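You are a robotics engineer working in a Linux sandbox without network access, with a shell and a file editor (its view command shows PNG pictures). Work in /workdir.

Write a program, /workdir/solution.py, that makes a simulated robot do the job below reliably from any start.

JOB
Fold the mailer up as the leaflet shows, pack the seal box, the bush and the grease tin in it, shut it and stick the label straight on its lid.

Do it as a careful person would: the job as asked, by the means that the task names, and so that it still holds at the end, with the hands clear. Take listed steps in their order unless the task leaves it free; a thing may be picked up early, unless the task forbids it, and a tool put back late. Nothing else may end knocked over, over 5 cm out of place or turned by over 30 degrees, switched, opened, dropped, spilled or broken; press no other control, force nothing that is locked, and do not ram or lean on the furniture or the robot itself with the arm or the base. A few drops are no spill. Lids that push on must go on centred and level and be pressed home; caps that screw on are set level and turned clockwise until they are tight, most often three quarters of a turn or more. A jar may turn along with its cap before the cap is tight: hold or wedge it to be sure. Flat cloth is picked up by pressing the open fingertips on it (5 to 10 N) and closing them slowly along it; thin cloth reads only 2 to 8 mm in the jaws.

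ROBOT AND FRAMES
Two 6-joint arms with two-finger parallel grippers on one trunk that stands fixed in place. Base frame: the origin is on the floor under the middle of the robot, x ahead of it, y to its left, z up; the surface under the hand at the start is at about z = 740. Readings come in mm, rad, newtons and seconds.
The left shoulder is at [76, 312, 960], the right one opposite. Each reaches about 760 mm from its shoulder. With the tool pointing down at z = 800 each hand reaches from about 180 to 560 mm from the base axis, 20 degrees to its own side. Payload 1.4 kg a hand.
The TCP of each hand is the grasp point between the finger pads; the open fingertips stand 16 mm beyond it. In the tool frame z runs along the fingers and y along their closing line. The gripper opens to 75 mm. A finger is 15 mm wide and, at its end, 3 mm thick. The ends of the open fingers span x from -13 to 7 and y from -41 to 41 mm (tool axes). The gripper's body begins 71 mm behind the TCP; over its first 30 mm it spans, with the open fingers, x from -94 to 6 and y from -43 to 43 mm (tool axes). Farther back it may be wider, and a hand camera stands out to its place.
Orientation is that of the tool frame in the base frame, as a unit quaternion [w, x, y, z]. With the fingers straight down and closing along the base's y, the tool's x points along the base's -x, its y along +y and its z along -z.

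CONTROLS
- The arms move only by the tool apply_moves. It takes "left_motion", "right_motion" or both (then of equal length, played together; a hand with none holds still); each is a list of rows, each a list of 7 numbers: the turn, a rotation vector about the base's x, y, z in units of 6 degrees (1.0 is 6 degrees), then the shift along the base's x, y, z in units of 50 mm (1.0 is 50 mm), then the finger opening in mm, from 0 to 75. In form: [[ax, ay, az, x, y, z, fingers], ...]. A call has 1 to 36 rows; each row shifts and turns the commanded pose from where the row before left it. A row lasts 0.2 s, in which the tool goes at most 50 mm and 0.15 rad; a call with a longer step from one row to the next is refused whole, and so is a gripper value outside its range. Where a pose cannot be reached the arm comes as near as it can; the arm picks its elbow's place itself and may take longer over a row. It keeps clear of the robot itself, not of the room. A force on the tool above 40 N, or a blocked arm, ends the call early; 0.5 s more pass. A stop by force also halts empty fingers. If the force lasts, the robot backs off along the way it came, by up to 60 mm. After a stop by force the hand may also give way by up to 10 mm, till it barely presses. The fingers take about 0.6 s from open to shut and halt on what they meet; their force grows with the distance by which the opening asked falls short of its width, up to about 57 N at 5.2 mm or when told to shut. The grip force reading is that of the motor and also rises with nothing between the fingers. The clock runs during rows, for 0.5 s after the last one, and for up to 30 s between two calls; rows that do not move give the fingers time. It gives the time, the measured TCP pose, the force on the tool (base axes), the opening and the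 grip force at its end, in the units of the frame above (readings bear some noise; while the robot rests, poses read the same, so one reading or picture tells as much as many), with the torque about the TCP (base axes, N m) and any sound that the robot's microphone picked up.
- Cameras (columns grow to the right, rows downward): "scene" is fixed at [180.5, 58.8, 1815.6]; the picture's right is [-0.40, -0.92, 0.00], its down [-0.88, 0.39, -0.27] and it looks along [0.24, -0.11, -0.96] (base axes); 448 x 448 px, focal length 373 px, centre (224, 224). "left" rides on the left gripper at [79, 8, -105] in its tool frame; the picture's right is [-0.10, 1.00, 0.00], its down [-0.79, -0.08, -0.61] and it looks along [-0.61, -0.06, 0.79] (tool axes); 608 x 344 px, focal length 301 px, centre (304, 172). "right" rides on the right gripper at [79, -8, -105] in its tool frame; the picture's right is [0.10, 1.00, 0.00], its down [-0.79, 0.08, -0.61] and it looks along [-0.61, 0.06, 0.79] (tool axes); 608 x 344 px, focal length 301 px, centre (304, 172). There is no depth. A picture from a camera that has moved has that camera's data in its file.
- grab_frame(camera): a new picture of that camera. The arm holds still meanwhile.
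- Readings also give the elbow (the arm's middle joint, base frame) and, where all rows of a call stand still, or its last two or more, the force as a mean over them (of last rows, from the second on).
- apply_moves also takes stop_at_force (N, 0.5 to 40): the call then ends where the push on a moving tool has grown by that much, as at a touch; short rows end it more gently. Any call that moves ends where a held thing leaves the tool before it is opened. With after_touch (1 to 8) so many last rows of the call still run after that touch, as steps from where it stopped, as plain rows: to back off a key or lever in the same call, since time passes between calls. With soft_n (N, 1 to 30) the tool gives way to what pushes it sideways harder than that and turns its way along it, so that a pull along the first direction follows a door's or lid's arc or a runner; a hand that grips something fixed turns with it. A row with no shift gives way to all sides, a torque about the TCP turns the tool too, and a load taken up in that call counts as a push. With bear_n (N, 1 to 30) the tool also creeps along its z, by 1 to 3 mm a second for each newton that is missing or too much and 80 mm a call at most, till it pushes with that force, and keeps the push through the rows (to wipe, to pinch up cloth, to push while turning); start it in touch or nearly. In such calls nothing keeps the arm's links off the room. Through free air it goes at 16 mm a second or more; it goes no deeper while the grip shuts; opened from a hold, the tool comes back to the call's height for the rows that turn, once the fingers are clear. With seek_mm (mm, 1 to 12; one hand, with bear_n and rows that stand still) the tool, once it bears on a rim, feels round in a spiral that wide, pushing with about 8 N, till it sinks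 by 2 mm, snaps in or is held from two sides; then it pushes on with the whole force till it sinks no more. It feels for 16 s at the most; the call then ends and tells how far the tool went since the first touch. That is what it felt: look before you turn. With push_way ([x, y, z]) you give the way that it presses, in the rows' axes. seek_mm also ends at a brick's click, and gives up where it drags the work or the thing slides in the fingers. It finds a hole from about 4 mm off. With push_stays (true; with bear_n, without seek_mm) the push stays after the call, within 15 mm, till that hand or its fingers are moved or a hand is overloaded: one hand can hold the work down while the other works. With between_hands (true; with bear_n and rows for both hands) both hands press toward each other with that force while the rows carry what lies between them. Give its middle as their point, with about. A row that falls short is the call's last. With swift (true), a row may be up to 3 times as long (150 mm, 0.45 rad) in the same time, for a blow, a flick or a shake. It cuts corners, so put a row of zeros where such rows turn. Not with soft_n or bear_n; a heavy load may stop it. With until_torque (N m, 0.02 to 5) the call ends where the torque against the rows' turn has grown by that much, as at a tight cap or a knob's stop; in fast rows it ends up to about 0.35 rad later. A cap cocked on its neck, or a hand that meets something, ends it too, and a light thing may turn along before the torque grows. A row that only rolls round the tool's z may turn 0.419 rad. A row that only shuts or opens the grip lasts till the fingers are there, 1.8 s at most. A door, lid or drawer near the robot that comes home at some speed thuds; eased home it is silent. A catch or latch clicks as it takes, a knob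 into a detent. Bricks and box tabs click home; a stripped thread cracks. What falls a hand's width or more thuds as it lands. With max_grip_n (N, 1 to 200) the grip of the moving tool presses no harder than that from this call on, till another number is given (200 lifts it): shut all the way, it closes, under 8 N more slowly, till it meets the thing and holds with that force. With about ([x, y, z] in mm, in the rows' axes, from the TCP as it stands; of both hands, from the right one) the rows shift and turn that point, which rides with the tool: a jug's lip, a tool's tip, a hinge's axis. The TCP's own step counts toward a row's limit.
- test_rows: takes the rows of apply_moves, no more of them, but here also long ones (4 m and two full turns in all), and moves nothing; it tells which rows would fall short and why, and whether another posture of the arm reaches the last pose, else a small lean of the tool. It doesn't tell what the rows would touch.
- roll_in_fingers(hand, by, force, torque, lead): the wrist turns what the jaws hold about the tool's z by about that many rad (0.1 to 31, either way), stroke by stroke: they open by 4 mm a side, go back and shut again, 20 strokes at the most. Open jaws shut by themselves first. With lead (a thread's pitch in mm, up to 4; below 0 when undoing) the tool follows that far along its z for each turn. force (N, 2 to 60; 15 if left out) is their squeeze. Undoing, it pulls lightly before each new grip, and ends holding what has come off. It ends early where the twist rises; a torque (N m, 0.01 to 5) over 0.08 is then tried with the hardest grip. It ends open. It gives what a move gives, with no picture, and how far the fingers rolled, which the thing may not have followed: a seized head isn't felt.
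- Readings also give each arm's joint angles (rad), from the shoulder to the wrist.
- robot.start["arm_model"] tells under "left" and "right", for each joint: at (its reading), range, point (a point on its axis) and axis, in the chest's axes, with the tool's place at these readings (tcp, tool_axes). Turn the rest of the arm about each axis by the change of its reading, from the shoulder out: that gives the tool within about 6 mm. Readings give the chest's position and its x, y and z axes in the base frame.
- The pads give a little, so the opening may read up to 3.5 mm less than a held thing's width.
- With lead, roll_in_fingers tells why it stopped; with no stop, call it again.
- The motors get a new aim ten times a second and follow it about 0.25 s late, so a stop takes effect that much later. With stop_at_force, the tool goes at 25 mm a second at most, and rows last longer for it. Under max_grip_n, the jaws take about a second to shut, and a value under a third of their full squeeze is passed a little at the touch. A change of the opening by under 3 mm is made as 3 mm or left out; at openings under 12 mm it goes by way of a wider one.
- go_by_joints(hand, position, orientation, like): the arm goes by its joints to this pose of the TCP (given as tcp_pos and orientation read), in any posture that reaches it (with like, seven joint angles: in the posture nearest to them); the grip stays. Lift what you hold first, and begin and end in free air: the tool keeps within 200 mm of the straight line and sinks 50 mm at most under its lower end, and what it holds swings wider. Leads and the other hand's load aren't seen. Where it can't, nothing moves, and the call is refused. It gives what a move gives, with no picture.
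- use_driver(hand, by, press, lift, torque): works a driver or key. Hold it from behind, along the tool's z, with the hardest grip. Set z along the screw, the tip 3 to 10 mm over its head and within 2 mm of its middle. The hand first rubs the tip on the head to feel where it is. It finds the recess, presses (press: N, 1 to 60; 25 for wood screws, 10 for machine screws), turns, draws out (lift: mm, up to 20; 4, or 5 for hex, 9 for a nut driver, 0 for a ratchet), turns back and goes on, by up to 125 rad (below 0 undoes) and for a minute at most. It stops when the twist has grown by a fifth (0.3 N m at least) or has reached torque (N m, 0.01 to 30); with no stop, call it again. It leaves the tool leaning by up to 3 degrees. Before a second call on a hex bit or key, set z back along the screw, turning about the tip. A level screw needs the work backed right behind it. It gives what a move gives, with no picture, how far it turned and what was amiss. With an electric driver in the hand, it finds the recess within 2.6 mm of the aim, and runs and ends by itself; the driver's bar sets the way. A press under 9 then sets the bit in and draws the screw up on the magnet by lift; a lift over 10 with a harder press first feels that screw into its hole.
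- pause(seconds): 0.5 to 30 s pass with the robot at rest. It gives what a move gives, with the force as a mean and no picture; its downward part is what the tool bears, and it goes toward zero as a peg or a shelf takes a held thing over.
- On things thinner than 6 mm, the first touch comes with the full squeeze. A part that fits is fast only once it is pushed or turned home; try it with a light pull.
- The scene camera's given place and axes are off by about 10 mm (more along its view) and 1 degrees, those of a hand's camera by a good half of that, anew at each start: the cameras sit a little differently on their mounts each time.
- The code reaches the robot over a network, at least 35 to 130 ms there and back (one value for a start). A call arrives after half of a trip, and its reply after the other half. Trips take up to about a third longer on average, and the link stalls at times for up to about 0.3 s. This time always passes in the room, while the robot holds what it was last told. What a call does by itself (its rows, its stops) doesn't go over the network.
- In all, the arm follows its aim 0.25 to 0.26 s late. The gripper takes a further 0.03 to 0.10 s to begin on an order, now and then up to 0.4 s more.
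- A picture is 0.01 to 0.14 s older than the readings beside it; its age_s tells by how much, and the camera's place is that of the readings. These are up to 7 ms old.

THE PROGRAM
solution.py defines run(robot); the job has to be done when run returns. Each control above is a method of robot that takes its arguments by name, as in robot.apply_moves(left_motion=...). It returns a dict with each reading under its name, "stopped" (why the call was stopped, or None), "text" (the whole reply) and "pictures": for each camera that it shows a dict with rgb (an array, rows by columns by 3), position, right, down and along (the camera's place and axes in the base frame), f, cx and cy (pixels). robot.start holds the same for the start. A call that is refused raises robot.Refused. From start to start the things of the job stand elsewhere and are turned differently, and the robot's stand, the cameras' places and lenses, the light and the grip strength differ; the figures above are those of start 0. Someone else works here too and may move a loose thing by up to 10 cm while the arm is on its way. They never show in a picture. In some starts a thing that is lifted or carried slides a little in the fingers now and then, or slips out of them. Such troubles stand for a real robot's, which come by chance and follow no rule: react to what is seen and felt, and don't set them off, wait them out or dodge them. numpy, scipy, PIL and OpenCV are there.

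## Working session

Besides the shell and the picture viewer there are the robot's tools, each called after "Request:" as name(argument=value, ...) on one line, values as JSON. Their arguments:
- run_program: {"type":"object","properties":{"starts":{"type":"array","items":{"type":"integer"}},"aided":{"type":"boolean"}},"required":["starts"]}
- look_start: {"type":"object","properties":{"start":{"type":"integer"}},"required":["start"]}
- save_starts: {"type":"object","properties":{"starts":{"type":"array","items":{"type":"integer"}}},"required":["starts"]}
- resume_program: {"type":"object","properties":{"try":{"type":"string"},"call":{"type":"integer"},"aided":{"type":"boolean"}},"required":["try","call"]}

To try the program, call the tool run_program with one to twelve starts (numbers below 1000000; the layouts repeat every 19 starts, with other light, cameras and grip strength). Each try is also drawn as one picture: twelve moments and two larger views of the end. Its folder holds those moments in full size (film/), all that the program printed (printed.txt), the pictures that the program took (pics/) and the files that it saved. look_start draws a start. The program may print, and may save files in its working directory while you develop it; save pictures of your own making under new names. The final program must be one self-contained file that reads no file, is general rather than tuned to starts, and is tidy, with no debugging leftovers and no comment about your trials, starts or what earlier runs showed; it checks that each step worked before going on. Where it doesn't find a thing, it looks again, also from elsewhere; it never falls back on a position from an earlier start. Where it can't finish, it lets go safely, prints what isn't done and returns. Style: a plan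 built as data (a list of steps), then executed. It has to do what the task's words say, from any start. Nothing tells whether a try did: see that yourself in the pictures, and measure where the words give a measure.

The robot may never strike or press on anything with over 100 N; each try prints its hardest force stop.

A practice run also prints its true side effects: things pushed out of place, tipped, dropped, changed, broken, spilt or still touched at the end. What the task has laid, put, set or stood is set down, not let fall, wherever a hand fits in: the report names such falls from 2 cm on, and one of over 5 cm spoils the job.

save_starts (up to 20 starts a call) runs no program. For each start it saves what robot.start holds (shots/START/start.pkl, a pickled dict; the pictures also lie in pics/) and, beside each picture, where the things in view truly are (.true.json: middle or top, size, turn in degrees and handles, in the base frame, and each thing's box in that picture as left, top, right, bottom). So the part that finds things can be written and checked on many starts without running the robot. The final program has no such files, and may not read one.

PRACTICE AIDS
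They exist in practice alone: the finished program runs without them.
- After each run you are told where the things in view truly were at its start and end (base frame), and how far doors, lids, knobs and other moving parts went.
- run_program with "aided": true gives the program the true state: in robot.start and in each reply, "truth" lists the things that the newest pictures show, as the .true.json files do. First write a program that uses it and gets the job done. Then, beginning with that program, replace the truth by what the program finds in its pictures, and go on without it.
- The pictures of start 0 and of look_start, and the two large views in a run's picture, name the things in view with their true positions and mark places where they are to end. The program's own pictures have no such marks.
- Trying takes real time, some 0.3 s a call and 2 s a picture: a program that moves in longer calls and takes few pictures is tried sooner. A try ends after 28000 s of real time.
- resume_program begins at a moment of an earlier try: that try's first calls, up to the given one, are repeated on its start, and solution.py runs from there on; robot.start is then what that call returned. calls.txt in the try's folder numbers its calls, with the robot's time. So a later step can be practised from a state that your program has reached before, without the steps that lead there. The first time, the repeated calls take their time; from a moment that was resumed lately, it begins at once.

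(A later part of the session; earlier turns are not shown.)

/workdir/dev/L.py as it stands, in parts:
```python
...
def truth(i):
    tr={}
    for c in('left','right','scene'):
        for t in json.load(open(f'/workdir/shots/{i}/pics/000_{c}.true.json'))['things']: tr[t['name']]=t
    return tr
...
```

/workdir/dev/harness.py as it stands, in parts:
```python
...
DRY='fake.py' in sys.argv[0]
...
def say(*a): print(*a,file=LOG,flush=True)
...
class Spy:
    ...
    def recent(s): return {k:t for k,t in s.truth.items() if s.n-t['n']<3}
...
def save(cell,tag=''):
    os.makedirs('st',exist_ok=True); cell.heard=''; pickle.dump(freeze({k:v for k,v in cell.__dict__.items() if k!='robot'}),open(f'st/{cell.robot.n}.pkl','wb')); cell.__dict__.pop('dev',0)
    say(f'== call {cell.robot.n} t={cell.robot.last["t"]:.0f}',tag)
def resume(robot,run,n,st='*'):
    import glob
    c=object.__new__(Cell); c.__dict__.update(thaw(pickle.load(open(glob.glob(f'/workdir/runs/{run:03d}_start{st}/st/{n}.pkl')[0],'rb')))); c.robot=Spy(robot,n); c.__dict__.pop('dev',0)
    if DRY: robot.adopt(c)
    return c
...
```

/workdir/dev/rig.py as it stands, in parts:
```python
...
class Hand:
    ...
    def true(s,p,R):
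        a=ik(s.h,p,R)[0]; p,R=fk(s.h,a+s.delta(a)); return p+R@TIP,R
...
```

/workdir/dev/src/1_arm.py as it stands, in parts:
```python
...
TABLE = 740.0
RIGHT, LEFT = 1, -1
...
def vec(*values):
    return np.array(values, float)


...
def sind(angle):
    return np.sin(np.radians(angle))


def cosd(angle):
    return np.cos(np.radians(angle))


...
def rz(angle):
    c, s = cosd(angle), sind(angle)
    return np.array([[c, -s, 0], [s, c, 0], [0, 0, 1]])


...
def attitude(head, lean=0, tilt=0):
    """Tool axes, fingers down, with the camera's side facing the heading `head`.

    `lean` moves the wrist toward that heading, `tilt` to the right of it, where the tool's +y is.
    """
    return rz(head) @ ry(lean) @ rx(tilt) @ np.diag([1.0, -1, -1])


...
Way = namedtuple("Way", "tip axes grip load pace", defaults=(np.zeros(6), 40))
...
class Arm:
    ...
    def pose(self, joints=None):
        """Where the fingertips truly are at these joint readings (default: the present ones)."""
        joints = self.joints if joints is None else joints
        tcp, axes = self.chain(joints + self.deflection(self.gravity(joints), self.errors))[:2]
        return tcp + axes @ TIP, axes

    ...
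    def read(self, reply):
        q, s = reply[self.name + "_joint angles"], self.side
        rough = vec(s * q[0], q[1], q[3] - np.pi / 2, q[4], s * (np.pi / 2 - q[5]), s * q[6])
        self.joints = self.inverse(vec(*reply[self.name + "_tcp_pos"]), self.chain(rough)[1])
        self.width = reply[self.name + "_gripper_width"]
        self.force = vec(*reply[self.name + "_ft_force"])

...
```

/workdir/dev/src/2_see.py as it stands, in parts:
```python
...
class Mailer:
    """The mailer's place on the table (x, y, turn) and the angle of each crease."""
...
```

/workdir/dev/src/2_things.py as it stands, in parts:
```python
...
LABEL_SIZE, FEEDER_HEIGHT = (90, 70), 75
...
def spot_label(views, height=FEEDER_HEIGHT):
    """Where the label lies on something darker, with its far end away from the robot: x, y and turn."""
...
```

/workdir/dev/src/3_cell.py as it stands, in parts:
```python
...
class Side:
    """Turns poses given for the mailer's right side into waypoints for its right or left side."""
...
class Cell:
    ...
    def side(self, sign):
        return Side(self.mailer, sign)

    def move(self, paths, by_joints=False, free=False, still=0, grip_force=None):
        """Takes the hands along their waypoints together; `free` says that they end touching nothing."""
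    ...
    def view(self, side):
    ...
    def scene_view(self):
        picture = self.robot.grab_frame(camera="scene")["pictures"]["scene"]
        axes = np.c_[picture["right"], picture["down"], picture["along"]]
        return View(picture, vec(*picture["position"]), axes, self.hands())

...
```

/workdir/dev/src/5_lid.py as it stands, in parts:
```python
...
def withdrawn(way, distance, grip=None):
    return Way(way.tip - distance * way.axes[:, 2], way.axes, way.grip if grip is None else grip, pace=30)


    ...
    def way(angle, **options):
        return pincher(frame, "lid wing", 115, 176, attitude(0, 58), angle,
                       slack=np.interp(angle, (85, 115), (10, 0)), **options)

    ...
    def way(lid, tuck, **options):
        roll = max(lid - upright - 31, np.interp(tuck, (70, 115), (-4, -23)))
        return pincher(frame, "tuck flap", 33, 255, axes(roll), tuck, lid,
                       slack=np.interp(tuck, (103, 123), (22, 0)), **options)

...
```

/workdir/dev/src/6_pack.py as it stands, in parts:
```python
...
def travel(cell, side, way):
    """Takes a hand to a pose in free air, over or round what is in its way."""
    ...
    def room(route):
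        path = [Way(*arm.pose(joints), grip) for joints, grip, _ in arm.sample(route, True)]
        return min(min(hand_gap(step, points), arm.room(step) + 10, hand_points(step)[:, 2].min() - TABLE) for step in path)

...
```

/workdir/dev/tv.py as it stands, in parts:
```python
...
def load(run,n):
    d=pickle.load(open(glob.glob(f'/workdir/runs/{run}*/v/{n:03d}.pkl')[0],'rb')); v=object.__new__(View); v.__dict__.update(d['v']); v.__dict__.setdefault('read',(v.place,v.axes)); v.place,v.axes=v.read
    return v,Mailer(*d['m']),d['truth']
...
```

```bash
cd /workdir; cat dev/src/5_lid.py dev/src/6_pack.py; cat dev/harness.py; cat dev/x7.py dev/x6.py dev/mk.sh dev/last.sh
```

```text
# ---------------------------------------------------------------- the lid

def follow(cell, side, ways, most, grip_force=None):
    """Takes a hand through these poses against the card's spring, adding up to `most` of what force it lacks."""
    extra = np.zeros(3)
    for way in ways:
        cell.move({side: [way._replace(load=way.load + np.r_[extra, 0, 0, 0])]}, grip_force=grip_force)
        extra = extra + 0.8 * cell.arms[side].lacking_force()
        extra *= min(1, most / (norm(extra) + 1e-9))


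def withdrawn(way, distance, grip=None):
    return Way(way.tip - distance * way.axes[:, 2], way.axes, way.grip if grip is None else grip, pace=30)


def anchor(cell, side):
    """Grips a side wall and presses it on the table. Returns the waypoints that leave it."""
    frame = cell.side(side)
    grasp = frame.way((87, -16, 44), attitude(-90, 50), 38, pace=15)
    above = frame.shifted(grasp, 0, -20, 55)
    cell.move({side: [above]}, True, True)
    cell.move({side: [grasp]})
    cell.move({side: [grasp._replace(grip=0)]}, still=5, grip_force=25)
    cell.move({side: [grasp._replace(grip=0, load=np.r_[-16 * UP, 0, 0, 0])]})
    return [grasp._replace(grip=0)] + [grasp] * 3 + [above]


def turn_over(cell, side, grasp, start, peak):
    """Grips a flap and turns it about its crease; `grasp` gives the hand's pose for an angle. Returns its rest."""
    rest = 0.5 * peak + 9
    cell.move({side: [withdrawn(grasp(start), 60, 50)]}, True, True)
    cell.move({side: [grasp(start)._replace(grip=50)]})
    cell.move({side: [grasp(start)]}, still=5, grip_force=30)
    follow(cell, side, [grasp(angle) for angle in np.linspace(start, peak, 6)[[1, 2, 3, 4, 5, 5]]], 3)
    dwell(cell, side, 5)
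    cell.move({side: [grasp(angle) for angle in np.linspace(peak - 10, rest, 3)]})
    cell.move({side: [grasp(rest)._replace(grip=40)] * 3 + [withdrawn(grasp(rest), 65, 40)]}, grip_force=200)
    return rest


def pincher(frame, flap, u, v, axes, angle, lid=None, gap=0, push=0, slack=0):
    """The pose in which one fingertip holds a flap of the lid at this angle while the other finger backs the lid."""
    folds, across = {flap: angle, "lid": frame.folds["lid"] if lid is None else lid}, -axes[:, 1]
    point, inward = frame.spot(flap, u, v, folds)
    point = point - inward * (gap + CARD / 2 + 7 * abs(inward @ axes[:, 0]) + 3 * max(0, -inward @ across))
    corner, lid_inward = frame.spot("lid", min(u, 80), min(v, 218.3), folds)
    grip = max((corner - point) @ across,
               ((corner - point) @ lid_inward - 7 * abs(lid_inward @ axes[:, 0])) / (across @ lid_inward))
    grip += CARD / 2 + gap / 2 + slack
    return frame.way(point, axes, np.clip(grip, 14, 75), 1, push * (inward - (inward @ across) * across), 10)


def crease_wing(cell, side, peak=156):
    frame = cell.side(side)
    start = frame.folds["lid wing"]

    def grasp(angle):
        point = frame.spot("lid wing", 106, 180, {"lid wing": angle})[0]
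        return frame.way(point, rx(frame.folds["back wall"] + frame.folds["lid"] - 90) @ rz(-angle) @ attitude(0, 48), 0, pace=18)

    def way(angle, **options):
        return pincher(frame, "lid wing", 115, 176, attitude(0, 58), angle,
                       slack=np.interp(angle, (85, 115), (10, 0)), **options)

    leave = anchor(cell, -side)
    if start < 55:
        start = turn_over(cell, side, grasp, start, 112)
    entry, clear = way(start, gap=14), way(85, gap=10)
    cell.move({side: [withdrawn(entry, 30)]}, True, True)
    cell.move({side: [entry]})
    follow(cell, side, [way(angle, push=1.2) for angle in np.linspace(start + 10, peak, 6)], 5, 16)
    dwell(cell, side, 5)
    cell.move({side: [way(angle) for angle in np.linspace(peak - 8, 85, 5)] + [clear, withdrawn(clear, 40)]},
              grip_force=200)
    cell.move({-side: leave}, grip_force=200)


def crease_tuck(cell, side, peak=120):
    """Bends the tuck flap forward as far as the wrist goes, leaning the lid back to add to it."""
    frame = cell.side(side)
    start, upright = frame.folds["tuck flap"], 90 - frame.folds["back wall"]

    def grasp(angle):
        lid = np.interp(angle, (start, 60, peak), (frame.folds["lid"], upright - 5, upright - 47))
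        point = frame.spot("tuck flap", 30, 244, {"tuck flap": angle, "lid": lid})[0]
        return frame.way(point, rx(angle + lid - upright) @ attitude(0, 44), 0, pace=18)

    leave = anchor(cell, -side)
    turn_over(cell, side, grasp, start, peak)
    cell.move({-side: leave}, grip_force=200)


def shut_lid(cell, side, bend=128):
    """Pinches the tuck flap against the lid, leads it in behind the front wall, and presses the lid home."""
    frame = cell.side(side)
    start, upright = frame.folds["tuck flap"], 90 - frame.folds["back wall"]

    def axes(roll):
        return rx(roll) @ attitude(0, 53)

    def way(lid, tuck, **options):
        roll = max(lid - upright - 31, np.interp(tuck, (70, 115), (-4, -23)))
        return pincher(frame, "tuck flap", 33, 255, axes(roll), tuck, lid,
                       slack=np.interp(tuck, (103, 123), (22, 0)), **options)

    def presser(lid, grip, push, roll=6):
        point, inward = frame.spot("lid", 33, 180, {"lid": lid})
        return frame.way(point - 5.5 * inward, axes(roll), grip, -1, push * inward, 6)

    leave = anchor(cell, -side)
    cell.move({side: [withdrawn(way(frame.folds["lid"], start, gap=18), 45)]}, True, True, still=1)
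    frame = cell.aim(side, ["lid", "tuck flap"])
    lid, start = frame.folds["lid"], frame.folds["tuck flap"]
    cell.move({side: [way(lid, start, gap=12)]})
    follow(cell, side, [way(np.interp(tuck, (start, 100, bend), (lid, lid + 12, upright + 5)), tuck,
                            push=1 + 0.06 * (min(tuck, 110) - start)) for tuck in np.linspace(start + 8, bend, 7)], 3, 25)
    cell.move({side: [way(upright + 5, bend)]})
    cell.move({-side: leave}, grip_force=200)
    follow(cell, side, [way(lid, bend) for lid in (18, 30, 42, 52, 60, 65, 68, 68)], 3, 25)
    cell.move({side: [presser(69, 44, 2.5, 22), presser(72, 62, 3)]}, grip_force=200)
    cell.move({side: [presser(80, 62, 4), presser(91, 62, 6), presser(92, 62, 12)]}, still=15)
    let_go(cell, side)


# ---------------------------------------------------------------- the parts

def column(points, top):
    return np.concatenate([np.c_[points, np.full(len(points), TABLE + z)] for z in np.linspace(4, top, 2 + int(top) // 25)])


def part_rim(name, place):
    """Points round a part's footprint."""
    if name != "seal box":
        return ring(place, PARTS[name].size[1] / 2)
    return place[:2] + (ring(vec(0, 0), 50).clip((-35, -23), (35, 23)) @ rz(place[2])[:2, :2].T)


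def obstacles(cell, without=None):
    """Points on everything that stands on the table."""
    loose = [column(part_rim(name, place), 18) for name, place in cell.parts.items() if name != without]
    card = cell.mailer.surface(10)
    return np.concatenate(loose + [card[card[:, 2] > TABLE + 6], cell.fixtures])


def grasp_at(name, place, heading, lean, tilt=0):
    opening = PARTS[name].width + 22
    height = 3.5 + 7 * abs(sind(lean)) + 0.4 * opening * abs(sind(tilt))
    return Way(vec(*place[:2], TABLE + height), attitude(heading, lean, tilt), opening, pace=12)


def choose_grasp(cell, name, leans, tilts=(0,)):
    """The hand and the heading, lean and tilt with which it takes a part most freely; None if there is no room."""
    place, points, options = cell.parts[name], obstacles(cell, name), []
    headings = place[2] % 180 + vec(0, 180) if name == "seal box" else np.arange(45, 316, 15)
    side = LEFT if place[1] > -60 else RIGHT
    for pose in product(headings, leans, tilts):
        grasp = grasp_at(name, place, *pose)
        room = min(cell.arms[side].room(grasp), cell.arms[side].room(raised(grasp, 70)), 3 * hand_gap(grasp, points))
        options.append((min(room, 30) - 0.02 * abs(pose[0] - 195) - 0.05 * abs(pose[1] - 20) - abs(pose[2]), room, pose))
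    _, room, pose = max(options)
    return (side, pose) if room > 6 else None


def look_at_part(cell, name, side, pose):
    """Looks at a part from as steeply above as the arm allows. Tells whether it still lies where it did."""
    place, (heading, lean, tilt) = cell.parts[name], pose
    hovers = [withdrawn(grasp_at(name, place, heading, angle, tilt), 85) for angle in np.linspace(min(lean, 0), lean, 4)]
    travel(cell, side, next((way for way in hovers if cell.arms[side].room(way) > 10), hovers[-1]))
    seen = spot_part(name, [cell.view(side)])
    cell.parts[name] = find_part(cell, name) if seen is None else seen
    return seen is not None and norm(seen[:2] - place[:2]) < 25 and (name != "seal box" or abs(wrap(seen[2] - place[2], 180)) < 12)


def travel(cell, side, way):
    """Takes a hand to a pose in free air, over or round what is in its way."""
    arm, points = cell.arms[side], obstacles(cell)
    porch = cell.side(side).way((215, -35, 135), attitude(-90, 25), arm.goal.grip)
    routes = [[way], [raised(arm.goal, 60), raised(way, 60), way], [porch, way],
              [raised(arm.goal, 60), porch, raised(way, 60), way], [raised(arm.goal, 150), raised(way, 150), way]]

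    def room(route):
        path = [Way(*arm.pose(joints), grip) for joints, grip, _ in arm.sample(route, True)]
        return min(min(hand_gap(step, points), arm.room(step) + 10, hand_points(step)[:, 2].min() - TABLE) for step in path)

    rooms = [min(room(route), 18) for route in routes]
    cell.move({side: routes[np.argmax(rooms)]}, True, True, still=1)


def find_part(cell, name):
    place = spot_part(name, survey(cell))
    if place is None:
        raise Trouble(f"the {name} is not to be seen")
    return place


def pick(cell, name, leans, tilts=(0,)):
    """Takes a part off the table. Returns the hand and its heading, lean and tilt; None if there is no room."""
    for _ in range(4):
        choice = choose_grasp(cell, name, leans, tilts)
        if choice is None:
            return None
        cell.park(-choice[0])
        if look_at_part(cell, name, *choice):
            break
    else:
        raise Trouble(f"the {name} does not lie still")
    side, (heading, lean, tilt) = choice
    place = cell.parts[name]
    heading += wrap(place[2] - heading, 180) * (name == "seal box")
    grasp = grasp_at(name, place, heading, lean, tilt)
    cell.move({side: [raised(grasp, 30, 20)]}, free=True)
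    cell.move({side: [raised(grasp, 28), grasp]}, still=1)
    cell.move({side: [grasp._replace(grip=0)]}, still=8, grip_force=PARTS[name].force)
    cell.move({side: [raised(grasp._replace(grip=0), 35, 12)]}, free=True)
    check_grip(cell, side, name)
    del cell.parts[name]
    return side, (heading, lean, tilt)


def check_grip(cell, side, name):
    if not -10 < cell.arms[side].width - PARTS[name].width < 10:
        cell.move({side: [cell.arms[side].goal._replace(grip=70)]}, grip_force=200)
        raise Trouble(f"the {name} is not in the fingers")


def set_down(cell, side, way, height):
    """Lowers what a hand holds from this height till it stands, lets go and rises again."""
    arm = cell.arms[side]
    held = way._replace(grip=0)
    cell.move({side: [raised(held, height, 20)]}, free=True)
    cell.move({side: [raised(held, height - 2), raised(held, 12, 10), raised(held, -2, 4)]}, still=1)
    loose = raised(way, -1, 10)._replace(grip=arm.width + 9)
    cell.move({side: [loose] * 4 + [raised(loose, 25, 10), raised(loose, height + 15, 20)]}, grip_force=200)


def pack(cell, name):
    """Puts a part in its place in the mailer."""
    part = PARTS[name]
    side, pose = pick(cell, name, (part.lean,))
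    height = grasp_at(name, (0, 0), *pose).tip[2] - TABLE + CARD

    def target(frame, v=part.place[1]):
        return frame.way((part.place[0] * frame.sign, v, height), attitude(-90, part.lean), 0)

    travel(cell, side, raised(target(cell.side(side), -25), 125))
    check_grip(cell, side, name)
    set_down(cell, side, target(cell.aim(side)), 78)
# ---- dev harness
import os,sys,pickle,time
np.set_printoptions(precision=1,suppress=True,linewidth=200)
DRY='fake.py' in sys.argv[0]
LOG=open('log.txt','a') if os.path.exists('.link') else sys.stdout
def say(*a): print(*a,file=LOG,flush=True)
def short(n): return ''.join(w[0] for w in n.split())
class Spy:
    def __init__(s,robot,n=0): s.robot=robot; s.n=n; s.start=robot.start; s.Refused=robot.Refused; s.truth={}; s.last=robot.start
    def recent(s): return {k:t for k,t in s.truth.items() if s.n-t['n']<3}
    def __getattr__(s,k):
        def f(**kw):
            r=getattr(s.robot,k)(**kw); s.n+=1
            s.fresh={t['name']:dict(t,n=s.n) for t in r.get('truth') or []}; s.truth.update(s.fresh)
            if k!='grab_frame': s.last=r
            ex=[l for l in r.get('text','').split('\n') if l and not l.startswith(('left_','right_','t:','chest','left joints allow','right joints allow'))]
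            if ex and k!='grab_frame': say('  !!',s.n,str(ex)[:230])
            return r
        return f
_view,_scene=Cell.view,Cell.scene_view
def keep(cell,v,tag):
    if os.path.exists('.link'):
        os.makedirs('v',exist_ok=True); n=cell.robot.n
        pickle.dump(dict(v=v.__dict__,m=(cell.mailer.place,cell.mailer.folds),truth=cell.robot.fresh),open(f'v/{n:03d}.pkl','wb')); cv2.imwrite(f'v/{n:03d}_{tag}.png',v.rgb[...,::-1])
    return v
Cell.view=lambda c,s:keep(c,_view(c,s),NAME[s]); Cell.scene_view=lambda c:keep(c,_scene(c),'scene')
def freeze(o):
    if isinstance(o,Way): return ('Way',tuple(o))
    if type(o).__name__ in('Arm','Mailer','Table','View','Thing'): return ('obj',type(o).__name__,freeze(o.__dict__))
    if isinstance(o,dict): return {k:freeze(v) for k,v in o.items()}
    if isinstance(o,(list,tuple)): return ('seq',[freeze(v) for v in o])
    return o
def thaw(o):
    if isinstance(o,tuple):
        if o[0]=='Way': return Way(*o[1])
        if o[0]=='seq': return [thaw(v) for v in o[1]]
        x=object.__new__(globals()[o[1]]); x.__dict__.update(thaw(o[2])); return x
    return {k:thaw(v) for k,v in o.items()} if isinstance(o,dict) else o
def save(cell,tag=''):
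    os.makedirs('st',exist_ok=True); cell.heard=''; pickle.dump(freeze({k:v for k,v in cell.__dict__.items() if k!='robot'}),open(f'st/{cell.robot.n}.pkl','wb')); cell.__dict__.pop('dev',0)
    say(f'== call {cell.robot.n} t={cell.robot.last["t"]:.0f}',tag)
def resume(robot,run,n,st='*'):
    import glob
    c=object.__new__(Cell); c.__dict__.update(thaw(pickle.load(open(glob.glob(f'/workdir/runs/{run:03d}_start{st}/st/{n}.pkl')[0],'rb')))); c.robot=Spy(robot,n); c.__dict__.pop('dev',0)
    if DRY: robot.adopt(c)
    return c
def now(cell,*names):
    T=cell.robot.fresh; return {short(k[7:]):round(t['now']) for k,t in T.items() if 'now' in t and (k[7:] in names if names else abs(t['now'])>1.5)}
def show(cell,side,tag=''):
    a=cell.arms[side]; M=cell.mailer.axes.T; t,R=a.pose()
    say('  ',cell.robot.n,tag,a.name[0],'at',(M@(a.goal.tip-cell.mailer.origin)).round().astype(int),'err',M@(t-a.goal.tip),'F',M@a.force,'cmd',M@a.goal.load[:3],'w',round(a.width),now(cell))
def compare(cell):
    m=cell.robot.truth.get('mailer')
    if m: say('  ',cell.robot.n,'pose',cell.mailer.place,'-truth',cell.mailer.place-(*m['centre'][:2],m['yaw']),{short(k):(round(a),round(cell.robot.recent().get('mailer '+k,{}).get('now',-99))) for k,a in cell.mailer.folds.items() if abs(a)>3 or abs(cell.robot.recent().get('mailer '+k,{}).get('now',0))>3})

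_look=Cell.look
def sync(cell):
    if DRY: return
    cell.scene_view(); T=cell.robot.recent(); m=T['mailer']; p=vec(*m['centre'][:2],m['yaw'])
    if not hasattr(cell,'off'): cell.off=cell.mailer.place-p
    cell.mailer=Mailer(p+cell.off,{k:T.get('mailer '+k,{}).get('now',a) for k,a in cell.mailer.folds.items()})
    say('  ',cell.robot.n,'at',p,{short(k):round(a) for k,a in cell.mailer.folds.items() if abs(a)>1.5})
def truth_look(cell,ranges=None,span=None):
    cell.home()
    if DRY: cell.mailer=cell.mailer.changed(folds={k:(a+b)/2 for k,(a,b) in (ranges or {}).items()}); return cell.mailer.folds
    for s in NAME: cell.view(s)
    sync(cell); return cell.mailer.folds
def stepwise(cell,side,ways,n,tag=''):
    for k in range(0,len(ways),n): _move(cell,{side:ways[k:k+n]}); show(cell,side,tag)
_move=Cell.move
TRACE=[0]; SNAP=[0]
def traced(cell,paths,*a,**k):
    if DRY: return _move(cell,paths,*a,**k)
    if TRACE[0] and len(paths)==1 and len(list(paths.values())[0])>8:
        (s,w),=paths.items(); return stepwise(cell,s,w,TRACE[0])
    _move(cell,paths,*a,**k)
    if TRACE[0]:
        for s in paths:
            if cell.arms[s].goal.load.any():
                show(cell,s)
                if SNAP[0]: cell.view(s)
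Cell.move=traced

_aim=Cell.aim
def loud_aim(cell,side,*a):
    if DRY: return cell.side(side)
    f=_aim(cell,side,*a); say('   aim',NAME[side][0],cell.mailer.axes.T@(f.origin-cell.mailer.origin),turn_of(f.turn@cell.side(side).turn.T)[2].round(1)); return f
Cell.aim=loud_aim

def both_look(cell,ranges=None,span=(30,30,10)):
    if DRY: return truth_look(cell,ranges)
    f=_look(cell,ranges,span); cell.scene_view(); compare(cell); return f

def guard(f):
    def run(robot):
        try: f(robot)
        except Exception:
            if DRY: raise
            import traceback; say(*traceback.format_exc().split('\n')[-4:])
    return run
Cell.look=both_look

def rng(a,b,d): return (d,d) if DRY else (a,b)
def peek(c,s,tag=''): c.view(s); show(c,s,tag)
def tl(c,tag,**dry):
    names={short(k):k for k in PANELS}
    f=truth_look(c,{names[k]:(v,v) for k,v in dry.items()}); save(c,tag); return {short(k):v for k,v in f.items()}
def where(c,s,tag=''):
    c.view(s); m=c.robot.fresh.get('mailer')
    if m: p=vec(*m['centre'][:2],m['yaw'])+getattr(c,'off',0)-c.mailer.place; say('  ',c.robot.n,tag,'shift',(c.mailer.axes.T@np.r_[p[:2],0])[:2],round(p[2]),'z',m['centre'][2],'tilt',m['tilt'],now(c,*[k for k in PANELS if 'wall' in k]))
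WHERE=[0]
def traced2(cell,paths,*a,**k):
    traced(cell,paths,*a,**k)
    if WHERE[0] and not DRY: where(cell,WHERE[0],''.join(NAME[s][0] for s in paths))
Cell.move=traced2
@guard
def run(robot):
    c=resume(robot,62,423,5)
    crease_wing(c,RIGHT); tl(c,'rw',rlw=92); crease_wing(c,LEFT); tl(c,'lw',llw=92); crease_tuck(c,RIGHT); f=tl(c,'tuck',tf=68,l=-15)
    TRACE[0]=99; SNAP[0]=1
    if f['tf']>60: shut_lid(c,RIGHT); f=tl(c,'shut',l=90)
def parts_truth(c,tag):
    c.view(LEFT); c.scene_view(); T=c.robot.recent(); m=T.get('mailer')
    if m: say(tag,'box',m['centre'],m['yaw'],{k:((rz(-m['yaw'])@(vec(*T[k]['centre'])-(*m['centre'][:2],740))).round(),wrap(T[k]['yaw']-m['yaw'],180),T[k]['tilt']) for k in PARTS if k in T})
@guard
def run(robot):
    c=resume(robot,55,369,5); c.mailer.folds.update({'left back ear':90,'back wall':91})
    c.parts={'seal box':vec(470,270,-32),'bush':vec(600,205,0),'grease tin':vec(600,290,0)}; c.fixtures=np.zeros((0,3))
    if DRY: globals()['spot_part']=lambda n,v:c.parts[n]
    for k in PARTS:
        pack(c,k); say(k,c.robot.n,c.arms[LEFT].width); parts_truth(c,k); tl(c,k)
#!/bin/bash
cd /workdir; cat dev/src/*.py ${1:+dev/harness.py} "$@" > solution.py; python3 -m py_compile solution.py
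#!/bin/bash
cd /workdir; R=${R:-$(ls -d runs/* | tail -1)}; echo $R $(date +%T); cat $R/log.txt | sed -E -e "s/'//g" -e "s/\b(${HIDE:-lfe|rfe|lbe|rbe|low|row|liw|riw|lwt|rwt}): -?[0-9]+,? ?//g" -e 's/  +/ /g' | cut -c1-240 | tail -n ${N:-200}; ls $R/v/*.png >/dev/null 2>&1 && python3 dev/sheet.py -c ${1:-4} -s ${2:-0.6} -r $(ls $R/v/*.png | tail -n ${3:-16})
```

```bash
cd /workdir; cat dev/fake.py dev/dry.py dev/hs.py; cat dev/L.py; ls runs | tail -8; ls runs/063_start5 runs/063_start5/v; python3 - <<'E'
import json
for t in json.load(open('shots/5/pics/000_scene.true.json')) if isinstance(json.load(open('shots/5/pics/000_scene.true.json')),list) else json.load(open('shots/5/pics/000_scene.true.json')).values():
    s=str(t)
    if 'label' in s or 'feeder' in s: print(s[:1500])
E
```

```text
"""dry run of solution.py against an ideal robot: reach, row limits, clearances"""
import sys,json
exec(compile(open('/workdir/solution.py').read(),'solution.py','exec'))
from scipy.spatial.transform import Rotation as Rot
class Refused(Exception): pass
class Fake:
    Refused=Refused
    def __init__(s,i):
        s.start=pickle.load(open(f'/workdir/shots/{i}/start.pkl','rb')); s.tr={}
        for c in('left','right','scene'):
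            for t in json.load(open(f'/workdir/shots/{i}/pics/000_{c}.true.json'))['things']: s.tr[t['name']]=t
        s.k={g:Arm(g,s.start) for g in NAME}; s.p={g:a.sent for g,a in s.k.items()}; s.w={g:75 for g in NAME}; s.t=0
    def adopt(s,c): s.p={g:a.sent for g,a in c.arms.items()}
    def rep(s):
        r=dict(s.start); r['text']=''; r['truth']=[]; r['stopped']=None; r['t']=s.t
        for g,(p,R) in s.p.items():
            a=s.k[g].inverse(p,R); h=NAME[g]; r[h+'_tcp_pos']=p; r[h+'_joint angles']=[g*a[0],a[1],0,a[2]+np.pi/2,a[3],np.pi/2-g*a[4],g*a[5]]; r[h+'_gripper_width']=s.w[g]
        return r
    mg=200
    def apply_moves(s,**k):
        s.mg=k.get('max_grip_n',s.mg)
        for g,h in NAME.items():
            for r in k.get(h+'_motion',[]):
                r=np.array(r); assert norm(r[3:6])<=1 and norm(r[:3])*6<=8.59 and 0<=r[6]<=75,r
                s.p[g]=(s.p[g][0]+r[3:6]*50,rotation(r[:3]*6)@s.p[g][1]); s.w[g]=max(r[6],70 if s.mg==10 else 0)
        s.t+=.5+.2*max(len(v) for n,v in k.items() if 'motion' in n); return s.rep()
    def pause(s,**k): return s.rep()
    def grab_frame(s,camera): return dict(pictures=s.start['pictures'],truth=[])
os.makedirs('/tmp/fake',exist_ok=True); os.chdir('/tmp/fake')
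if os.path.exists('/workdir/dev/dry.py'): exec(open('/workdir/dev/dry.py').read())
for i in (eval(sys.argv[1]) if not sys.argv[1].isdigit() else [int(sys.argv[1])]):
    FAKE=Fake(i); print('--',i); run(FAKE)
print('dry ok')
def search_place(m,*a):
    t=FAKE.tr['mailer']; return Mailer((*t['centre'][:2],t['yaw']))
def locate_camera(m,v): return np.eye(6)
def locate_fingers(a,v): return np.zeros((0,3)),np.zeros((0,2)),np.zeros((0,2))
from scipy.spatial import ConvexHull
def _inside(parts,P,m=0):
    d=np.full(len(P),1e9)
    for part in parts:
        E=ConvexHull(part).equations; d=np.minimum(d,(P@E[:,:3].T+E[:,3]).max(1))
    return d
def _dense(parts): return np.concatenate([(p[:,None]+(p-p[:,None])*k).reshape(-1,3) for p in parts for k in(0,.25,.5)])
def tube(a,b,r):
    d=unit(b-a); x=unit(np.cross(d,(.3,.5,.8))); y=np.cross(d,x); return np.array([e+r*(x*cosd(k)+y*sind(k)) for e in(a,b) for k in range(0,360,60)])
def links(arm,q):
    _,R,P,D=arm.chain(q); o=D[4]*np.sign(D[4]@(P[4]-P[2])+1e-9) if 0 else D[4]
    return [tube(P[4]-30*o,P[4]+88*o,32),tube(P[3],P[4],36),tube(P[2]+(P[3]-P[2])*.2,P[3],36)]
_mv=_move
def _move(cell,paths,by_joints=False,*a,**k):
    import inspect
    who=[f for f in inspect.stack() if f.function not in('_move','traced','<module>')][:2]; who='/'.join(f'{f.function}:{f.lineno}' for f in who)
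    S={s:cell.arms[s].sample(w,by_joints) for s,w in paths.items()}; n=max(map(len,S.values())); surf=cell.mailer.surface(6); lab=RASTER[::6,::6][RASTER[::6,::6]>=0]; names=list(PANELS); out={}
    def note(k,v,lim,i):
        if v<lim and v<out.get(k,(1e9,))[0]: out[k]=(round(float(v),2 if 'joint' in k else None),f'{i+1}/{n}')
    for i in range(n):
        H={}
        for s,a_ in cell.arms.items():
            q,g,_=S[s][min(i,len(S[s])-1)] if s in S else (a_.aim,a_.goal.grip,0); t,R=a_.pose(q); H[s]=[p@R.T+t for p in hand_parts(g)]+links(a_,q)
            if s not in S: continue
            h=NAME[s][0]; m=np.minimum(q-JOINT_RANGE[:,0],JOINT_RANGE[:,1]-q); note(f'{h} joint{m.argmin()}',m.min(),.06,i); P=_dense(H[s])
            note(h+' table',P[:,2].min()-TABLE,-1.5,i); note(h+' slab',np.maximum(P[:,0]-150,np.maximum(P[:,2]-893,840-P[:,2])).min(),12,i)
            for tag,parts,lim in(('finger',H[s][:4],-1),('body',H[s][4:],6)):
                d=_inside(parts,surf); note(f'{h} {tag} {short(names[lab[d.argmin()]])}',d.min(),lim,i)
        PN=['f+t','f+r','f-t','f-r','body','wrist','cam','motor','link','fore']
        d=[(_inside([p],_dense(H[-g])).min(),NAME[g][0]+PN[k]) for g in NAME for k,p in enumerate(H[g])]; note('hands '+min(d)[1],min(d)[0],15,i)
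    if out: print('  ',who,out)
    _mv(cell,paths,by_joints,*a,**k)
def check_grip(cell,side,name): cell.arms[side].width=PARTS[name].width-1
"""clearance of whole hands (with wrist links) against the mailer, the slab and the other hand"""
exec(open('/workdir/dev/rc.py').read())
from multiprocessing import Pool
def tube(a,b,r):
    d=unit(b-a); x=unit(np.cross(d,(.3,.5,.8))); y=np.cross(d,x); return np.array([e+r*(x*cosd(k)+y*sind(k)) for e in(a,b) for k in range(0,360,45)])
PN=['f+t','f+r','f-t','f-r','body','wrist','cam','motor','link','fore']
def solid(side,w):
    q=ARM[side].joints_for(w.tip,w.axes); _,R,P,D=ARM[side].chain(q)
    return [p@w.axes.T+w.tip for p in hand_parts(w.grip)]+[tube(P[4]-30*D[4],P[4]+88*D[4],32),tube(P[3],P[4],36),tube(P[2]+(P[3]-P[2])*.2,P[3],36)],joint_margin(q)
def dense(parts): return np.concatenate([(p[:,None]+(p-p[:,None])*k)[np.triu_indices(len(p))].reshape(-1,3) for p in parts for k in(.25,.5,.75)])
def gaps(parts,P): return [(P@E[:,:3].T+E[:,3]).max(1) for E in(ConvexHull(p).equations for p in parts)]
def clearance(side,w,P,others=None,near=14,contact=None):
    S,m=solid(side,w); far=norm(P-(w.tip if contact is None else contact)); out=[]
    for n,d in zip(PN,gaps(S,P)): out.append(((d-1.3+np.maximum(0,45-far)*.3)[far>near].min()*(1.6 if n[0]=='f' and n!='fore' else 1),n))
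    H=np.concatenate(S); out.append((np.maximum(H[:,0]-150,np.maximum(H[:,2]-893,840-H[:,2])).min(),'slab'))
    out.append((H[norm(H-w.tip)>60][:,2].min()-TABLE-3,'table'))
    if others is not None: out+=[(d.min(),'hand '+n) for n,d in zip(PN,gaps(S,others))]
    c=min(out); return round(c[0]),c[1],round(m,2)
def M(place=(412,-20,-90),**k):
    names={short(n):n for n in PANELS}; f={}
    for a,b in k.items():
        for n in ([names[a]] if a in names else [names['r'+a],names['l'+a]]): f[n]=b
    return Mailer(place).changed(folds=f)
import glob,pickle,json,time,sys
for f in sorted(glob.glob('/workdir/dev/src/*.py')): exec(compile(open(f).read(),f,'exec'))
np.set_printoptions(precision=1,suppress=True,linewidth=200)
def start(i): return pickle.load(open(f'/workdir/shots/{i}/start.pkl','rb'))
def truth(i):
    tr={}
    for c in('left','right','scene'):
        for t in json.load(open(f'/workdir/shots/{i}/pics/000_{c}.true.json'))['things']: tr[t['name']]=t
    return tr
def sheet(T,cols,out='/workdir/tmp/a.png',scale=1):
    T=[cv2.resize(t,None,fx=scale,fy=scale,interpolation=cv2.INTER_AREA if scale<1 else cv2.INTER_CUBIC) for t in T]
    h=max(t.shape[0] for t in T); w=max(t.shape[1] for t in T); S=np.zeros((h*-(-len(T)//cols),w*min(cols,len(T)),3),'u1')
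    for k,t in enumerate(T): S[h*(k//cols):,w*(k%cols):][:t.shape[0],:t.shape[1]]=t
    cv2.imwrite(out,S[...,::-1])
056_start5
057_start5
058_start5
059_start5
060_start5
061_start5
062_start5
063_start5
runs/063_start5:
calls.txt
film
film.png
log.txt
pics
printed.txt
solution.py
st
v

runs/063_start5/v:
452.pkl
452_right.png
453.pkl
453_left.png
454.pkl
454_scene.png
483.pkl
483_right.png
484.pkl
484_left.png
485.pkl
485_scene.png
504.pkl
504_right.png
505.pkl
505_left.png
506.pkl
506_scene.png
511.pkl
511_left.png
513.pkl
513_right.png
516.pkl
516_right.png
518.pkl
518_right.png
520.pkl
520_right.png
522.pkl
522_right.png
524.pkl
524_right.png
526.pkl
526_right.png
528.pkl
528_right.png
533.pkl
533_right.png
535.pkl
535_right.png
537.pkl
537_right.png
539.pkl
539_right.png
541.pkl
541_right.png
543.pkl
543_right.png
545.pkl
545_right.png
547.pkl
547_right.png
549.pkl
549_right.png
552.pkl
552_right.png
553.pkl
553_left.png
554.pkl
554_scene.png
[{'name': 'mailer', 'centre': [440.0, -51.0, 741.0], 'size': [181.0, 108.0, 3.0], 'yaw': -91.0, 'tilt': 0, 'foot_top_z': [740.0, 743.0], 'box': [145, 246, 223, 318]}, {'name': 'seal box', 'centre': [476.0, 268.0, 748.0], 'size': [70.0, 46.0, 17.0], 'yaw': -32.0, 'tilt': 0, 'foot_top_z': [740.0, 757.0], 'box': [139, 189, 151, 204]}, {'name': 'mailer inside', 'top': [444.0, -51.0, 743.0], 'size': [137.0, 81.0], 'yaw': -91.0}, {'name': 'bush', 'centre': [608.0, 206.0, 749.0], 'size': [34.0, 34.0, 18.0], 'yaw': 171.0, 'tilt': 0, 'foot_top_z': [740.0, 758.0], 'box': [184, 187, 196, 198]}, {'name': 'grease tin', 'centre': [608.0, 294.0, 749.0], 'size': [47.0, 47.0, 18.0], 'yaw': -75.0, 'tilt': 0, 'foot_top_z': [740.0, 758.0], 'box': [167, 168, 183, 183]}, {'name': 'label', 'centre': [626.0, -426.0, 815.0], 'size': [70.0, 90.0, 0.0],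 'yaw': -94.0, 'tilt': 0, 'foot_top_z': [814.0, 816.0], 'box': [334, 321, 396, 371]}, {'name': 'mailer front wall', 'centre': [357.0, -50.0, 741.0], 'moves': 'turns', 'axis': [0.01, 1.0, 0.0], 'pivot': [386.0, -50.0, 741.0], 'now': 0.0, 'shut_open': [90.0, 0.0], 'box': [122, 264, 180, 329]}, {'name': 'mailer right front ear', 'centre': [357.0, -161.0, 741.0], 'handles': [[360.0, -179.0, 741.0]], 'moves': 'turns', 'axis': [-1.0, 0.01, 0.0], 'pivot': [355.0, -137.0, 741.0], 'now': -0.0, 'shut_open': [90.0, 0.0], 'box': [157, 317, 189, 343]}, {'name': 'mailer left front ear', 'centre': [359.0, 61.0, 741.0], 'handles': [[363.0, 80.0, 741.0]], 'moves': 'turns
```

```bash
cd /workdir; ls runs | head -70 | tr '\n' ' '; ls shots/5/pics start0/pics; python3 - <<'E'
exec(open('dev/L.py').read())
for i in (0,5): 
    T=truth(i); print([k for k in T if not k.startswith('mailer')]); print(T['label'])
E
grep -n "label" -i dev/x*.py dev/e*.py tmp/*.py | head -20
```

```text
002_start0 003_start0 004_start0 004_start18 005_start15 006_start15 007_start15 008_start15 009_start5 010_start5 011_start5 012_start5 013_start5 014_start5 015_start5 016_start5 017_start5 018_start5 019_start5 020_start5 021_start5 022_start5 023_start5 024_start5 025_start5 026_start5 027_start5 028_start5 029_start11 029_start5 029_start7 030_start5 031_start5 032_start5 033_start5 034_start5 035_start5 036_start5 037_start5 038_start5 039_start5 040_start5 041_start5 042_start5 043_start5 044_start5 045_start5 046_start5 047_start5 048_start5 049_start5 050_start5 051_start5 052_start5 053_start5 054_start5 055_start5 056_start5 057_start5 058_start5 059_start5 060_start5 061_start5 062_start5 063_start5 shots/5/pics:
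000_left.json
000_left.png
000_left.true.json
000_right.json
000_right.png
000_right.true.json
000_scene.json
000_scene.png
000_scene.true.json

start0/pics:
000_left.json
000_left.png
000_right.json
000_right.png
000_scene.json
000_scene.png
['seal box', 'bush', 'grease tin', 'label']
{'name': 'label', 'centre': [491.0, -373.0, 815.0], 'size': [70.0, 90.0, 0.0], 'yaw': -111.0, 'tilt': 0, 'foot_top_z': [814.0, 816.0], 'box': [309, 150, 337, 180]}
['seal box', 'bush', 'grease tin', 'label']
{'name': 'label', 'centre': [626.0, -426.0, 815.0], 'size': [70.0, 90.0, 0.0], 'yaw': -94.0, 'tilt': 0, 'foot_top_z': [814.0, 816.0], 'box': [334, 321, 396, 371]}
tmp/c1.py:3:for kind in ('seal box','bush','grease tin','label'):
tmp/c4.py:3:def every(V,T): return ' '.join(f'{k[0]}{e}' for k,e in [('label',err(spot_label(V),T['label'],360))]+[(k,err(spot_part(k,V),T[k],180 if k[0]=='s' else 1)) for k in PARTS] if e is not None)
tmp/c5.py:10:    p=S['pictures']['scene']; v=View(p,vec(*p['position']),np.c_[p['right'],p['down'],p['along']],[]); out.append(crop(v,T['label']))
tmp/c5.py:12:    v=load(f'029_start{s}',7)[0]; out.append(crop(v,truth(s)['label']))
```

View /workdir/start0/pics/000_right.png

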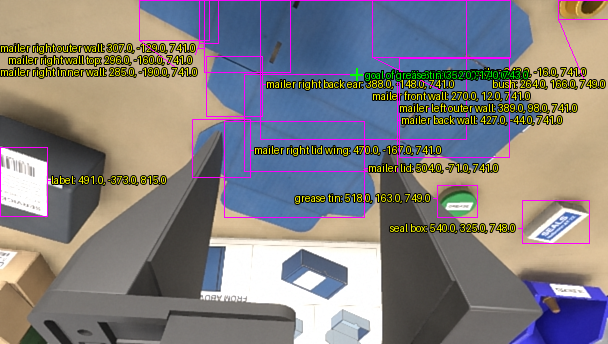

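```bash
cd /workdir; cat dev/rc.py | head -30; cat > tmp/l1.py <<'E'
exec(open('/workdir/dev/hs.py').read())
def grasp(place,z,turn,pitch,flip,grip=0,u=0):
    f=Side(Mailer(place),1)
    return f.way((u,-33,z),rz(turn)@(attitude(0,0,pitch) if flip>0 else attitude(180,0,-pitch)),grip)
A=ARM[RIGHT]
def row(place,z):
    out=[]
    for flip in(1,-1):
        r=[]
        for turn in range(-75,76,15):
            ok=[p for p in range(50,91,3) if min(A.room(grasp(place,z+d,turn,p,flip,20)) for d in(0,40))>10]
            r.append('%2d'%max(ok) if ok else ' .')
        out.append(' '.join(r))
    return ' | '.join(out)
print(' '*22,' '.join('%2d'%(t//15) for t in range(-75,76,15)))
for i in range(19):
    t=truth(i)['label']; p=(*t['centre'][:2],t['yaw']); print('%2d %4d %4d %4d    '%(i,*p),row(p,75))
for p in[(410,-20,-90),(440,-33,-102),(440,-33,-90),(440,-120,-90),(440,-120,-105),(440,60,-90),(480,-33,-90),(480,-33,-70),(400,-120,-90)]: print('   %4d %4d %4d    '%p,row(p,64))
E
python3 tmp/l1.py
```

```text
exec(open('/workdir/dev/L.py').read())
S0=start(5); ARM={s:Arm(s,S0) for s in NAME}
def marg(point,axes,X=380,Y=0,side=RIGHT,grip=0,finger=0):
    w=Side(Mailer((X,Y,-90)),side).way(point,axes,grip,finger); q=ARM[side].joints_for(w.tip,w.axes); m=np.minimum(q-JOINT_RANGE[:,0],JOINT_RANGE[:,1]-q); P=hand_points(w)
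    return f'{m.min():.2f}/{m.argmin()}'+('S' if np.maximum(P[:,0]-150,np.maximum(P[:,2]-893,840-P[:,2])).min()<15 else '')
from scipy.spatial import ConvexHull
def short(n): return ''.join(w[0] for w in n.split())
PN=['f+t','f+r','f-t','f-r','body','wrist','cam']
def clear(point,axes,grip=0,finger=0,folds={},lim=8,side=RIGHT):
    m=Mailer((380,0,-90)).changed(folds=folds); w=Side(m,side).way(point,axes,grip,finger); P=m.surface(3); lab=RASTER[::3,::3][RASTER[::3,::3]>=0]; out=[]
    for n,part in zip(PN,hand_parts(grip)):
        part=part@w.axes.T+w.tip; E=ConvexHull(part).equations; d=(P@E[:,:3].T+E[:,3]).max(1)-1.3
        for k in set(lab[d<lim]): out.append(f'{n}:{short(list(PANELS)[k])} {d[lab==k].min():.0f}')
        if part[:,2].min()-TABLE<lim: out.append(f'{n}:T {part[:,2].min()-TABLE:.0f}')
    return ', '.join(out)
_EQ={}
def eqs(g):
    if g not in _EQ: _EQ[g]=[np.unique(ConvexHull(p).equations.round(4),axis=0) for p in hand_parts(g)]
    return _EQ[g]
def seg(P,a,b):
    t=np.clip((P-a)@(b-a)/((b-a)@(b-a)),0,1); return norm(P-a-t[:,None]*(b-a))
PL=((400,30),(380,-30),(380,60))
def score(point,A,grip,finger,P,near=14,places=PL):
    """clearance (mm, by part) of everything but the finger's end, least joint margin, low extent in u"""
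    tip=vec(*point)-A[:,1]*finger*grip/2; L=(P-tip)@A; far=norm(P-point); d=[]
    for n,E in zip(PN,eqs(grip)):
        x=(L@E[:,:3].T+E[:,3]).max(1)-1.3
        d.append(((x+np.maximum(0,(45-far)*.25))[far>near].min()*(2 if n[0]=='f' else 1),n))
    H=np.concatenate(hand_parts(grip))@A.T+tip; d.append((H[np.r_[norm(H-tip)>60]][:,2].min()-3,'T')); mm=9
    for X,Y in places:
                       -5 -4 -3 -2 -1  0  1  2  3  4  5
 0  491 -373 -111     50 77 83 83 74 68 65 65 68  .  . |  .  .  .  . 68 65 65 71 77 86 80
 1  488 -248  -69     80 83 77 68 65 65 68  .  .  .  . |  .  . 68 65 65 68 77 83 80 74  .
 2  466 -234  -88     62 83 86 80 71 65 62 62  .  .  . |  .  .  .  . 65 62 65 71 80 86 83
 3  472 -247 -105      . 59 83 86 80 71 65 62 65  .  . |  .  .  .  .  . 65 62 65 71 80 86
 4  601 -332  -90     74 89 89 83 77 74 74 77 83  .  . |  . 86 80 77 74 74 80 86 89 83  .
 5  626 -426  -94     83 89 89 83 80 77 80 83 89  .  . |  . 86 83 80 77 80 86 89 89  .  .
 6  356 -367  -59     68  .  .  .  .  .  .  .  .  .  . |  .  .  . 53 53 59 59 74 59  .  .
 7  462 -152  -78     59 83 86 80 74 65 62 65  .  .  . |  .  .  .  . 65 62 65 71 80 86 80
 8  490 -146  -89      . 62 80 86 80 74 68 65 68  .  . |  .  .  .  . 71 68 65 68 74 83 86
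 9  553 -253  -79     80 89 83 77 71 68 71 74 83  .  . |  .  . 77 71 68 71 77 83 86 80  .
10  434 -323  -68     83 74 65 62 53 59  .  .  .  .  . |  .  . 53 56 65 74 83 80 77 59  .
11  412 -445  -55     65 62 62  .  .  .  .  .  .  .  . | 62 62 68 77 83 80 74 53  .  .  .
12  512 -239 -125      .  .  . 71 83 86 77 71 68 68 71 |  .  .  .  .  . 80 71 68 68 71 77
13  384 -376 -127     50 65 77 80 83 71 53  .  .  .  . |  .  . 83  .  .  .  .  . 56 71 83
14  319 -447  -61      .  .  .  .  .  .  .  .  .  .  . |  .  .  . 56  .  . 71 59  .  .  .
15  420 -254 -114      . 53 71 83 86 77 68 56 50 53  . |  .  .  .  .  .  . 50 53 62 71 80
16  343 -451 -109     83 80 74  .  .  .  .  .  .  .  . | 86  .  .  .  .  . 50 59  .  . 65
17  431 -315  -60     80 71 62 56 53  .  .  .  .  .  . |  . 56 53 62 68 77 86 83 68 50  .
18  413 -334 -122      . 59 77 80 83 74 65 50  .  .  . |  .  .  .  .  .  .  . 53 65 74 83
    410  -20  -90      .  . 50 80 86 80 62 62 65 65 71 |  .  .  .  .  .  . 68 65 65 71 80
    440  -33 -102      .  .  . 62 80 86 80 74 68 65 68 |  .  .  .  .  .  . 74 68 65 68 77
    440  -33  -90      .  . 56 80 86 80 74 68 65 68 74 |  .  .  .  .  . 74 68 65 68 74 80
    440 -120  -90      . 56 77 83 83 74 65 62 62 68  . |  .  .  .  .  . 65 62 62 68 77 83
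    440 -120 -105      .  . 53 77 80 83 74 68 62 62 68 |  .  .  .  .  .  . 65 62 62 68 77
    440   60  -90      .  .  .  . 86 89 83 77 74 71 74 |  .  .  .  .  . 83 77 71 74 77 83
    480  -33  -90      .  . 53 80 86 83 77 71 68 71 77 |  .  .  .  . 83 74 71 68 71 77 83
    480  -33  -70      . 77 89 86 80 74 68 68 74 80  . |  .  . 86 77 71 68 71 74 80 86 83
    400 -120  -90      . 56 74 80 68 62 53 53 59  .  . |  .  .  .  .  .  . 59 59 65 74 83
```

```bash
cd /workdir; cat > dev/src/7_label.py <<'E'


# ---------------------------------------------------------------- the label

LABEL_GOAL, LID_HEIGHT = vec(20, 0), 61


def label_way(place, grasp, height, grip=0, forward=0, pace=12):
    """The pose that pinches the near end of a label lying at this place and height; `grasp` is turn, flip and pitch."""
    turn, flip, pitch = grasp
    axes = rz(turn) @ attitude(90 - 90 * flip, 0, pitch * flip)
    return Side(Mailer(place), RIGHT).way((0, forward - 32, height), axes, grip, pace=pace)


def look_at_label(cell):
    place = cell.label
    hovers = [withdrawn(Way(vec(*place[:2], TABLE + FEEDER_HEIGHT), attitude(heading, lean), 75), 95)
              for lean in (0, 15, 30) for heading in (180, 150)]
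    travel(cell, RIGHT, next((way for way in hovers if cell.arms[RIGHT].room(way) > 10), hovers[-1]))
    return spot_label([cell.view(RIGHT)])
E
cat > dev/x8.py <<'E'
def lab(c,tag,*cams):
    for s in cams: c.view(s) if s else c.scene_view()
    t=c.robot.recent().get('label'); a=c.arms[RIGHT]
    say(c.robot.n,tag,'tip',a.pose()[0],'w',round(a.width,1),'F',a.force,{k:v for k,v in (t or {}).items() if k not in('name','box','n')})
@guard
def run(robot):
    c=resume(robot,63,554,5); c.label=vec(620,-426,-94); c.parts={}; c.fixtures=np.zeros((0,3))
    if DRY: globals()['spot_label']=lambda v:c.label
    c.label=look_at_label(c); say(c.label); lab(c,'look')
    g=(0,1,75); w=label_way(c.label,g,FEEDER_HEIGHT,30)
    travel(c,RIGHT,withdrawn(w,70)); lab(c,'far',RIGHT)
    c.move({RIGHT:[withdrawn(w,25)]},free=True); lab(c,'near',RIGHT)
    c.move({RIGHT:[withdrawn(w,23),w]},still=1); lab(c,'in',RIGHT); save(c,'in')
    c.move({RIGHT:[w._replace(grip=0)]},still=5,grip_force=20); lab(c,'shut',RIGHT)
    for s in (25,50,75,100):
        c.move({RIGHT:[label_way(c.label,g,FEEDER_HEIGHT+s*sind(50),0,s*(1-cosd(50))*.8,pace=6)]}); lab(c,'peel',RIGHT)
    c.scene_view(); save(c,'peeled')
    m=c.mailer; goal=vec(*(m.origin+m.axes@np.r_[LABEL_GOAL,0])[:2],m.place[2])
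    c.move({RIGHT:[label_way(goal,g,LID_HEIGHT+80,pace=30)]},True,True); lab(c,'over',RIGHT,LEFT,0)
    c.move({LEFT:[c.side(LEFT).way((130,0,95),attitude(0,15),75)]},True,True); lab(c,'side',LEFT); save(c,'over')
E
dev/mk.sh dev/x8.py; python3 dev/fake.py 5
```

```text
-- 5
[ 620. -426.  -94.]
556 look tip [ 574.2 -426.3  896.1] w 75.0 F [-0.9 -0.5  0.2] {}
   traced2:1649/travel:1455 {'r joint3': (0.04, '16/16')}
558 far tip [ 519.  -416.9  832.1] w 30.0 F [-0.9 -0.5  0.2] {}
560 near tip [ 563.8 -423.2  819.6] w 30.0 F [-0.9 -0.5  0.2] {}
562 in tip [ 588.  -424.2  814.2] w 30.0 F [-0.9 -0.5  0.2] {}
== call 562 t=10 in
564 shut tip [ 588.  -424.2  814.2] w 0.0 F [-0.9 -0.5  0.2] {}
566 peel tip [ 596.4 -424.9  838.8] w 0.0 F [-0.9 -0.5  0.2] {}
568 peel tip [ 603.4 -425.4  858.1] w 0.0 F [-0.9 -0.5  0.2] {}
570 peel tip [ 610.4 -425.8  877.3] w 0.0 F [-0.9 -0.5  0.2] {}
572 peel tip [ 617.4 -426.3  896.6] w 0.0 F [-0.9 -0.5  0.2] {}
== call 573 t=17 peeled
577 over tip [396.1 -25.6 886.3] w 0.0 F [-0.9 -0.5  0.2] {}
579 side tip [396.1 -25.6 886.3] w 0.0 F [-0.9 -0.5  0.2] {}
== call 579 t=23 over
dry ok
```

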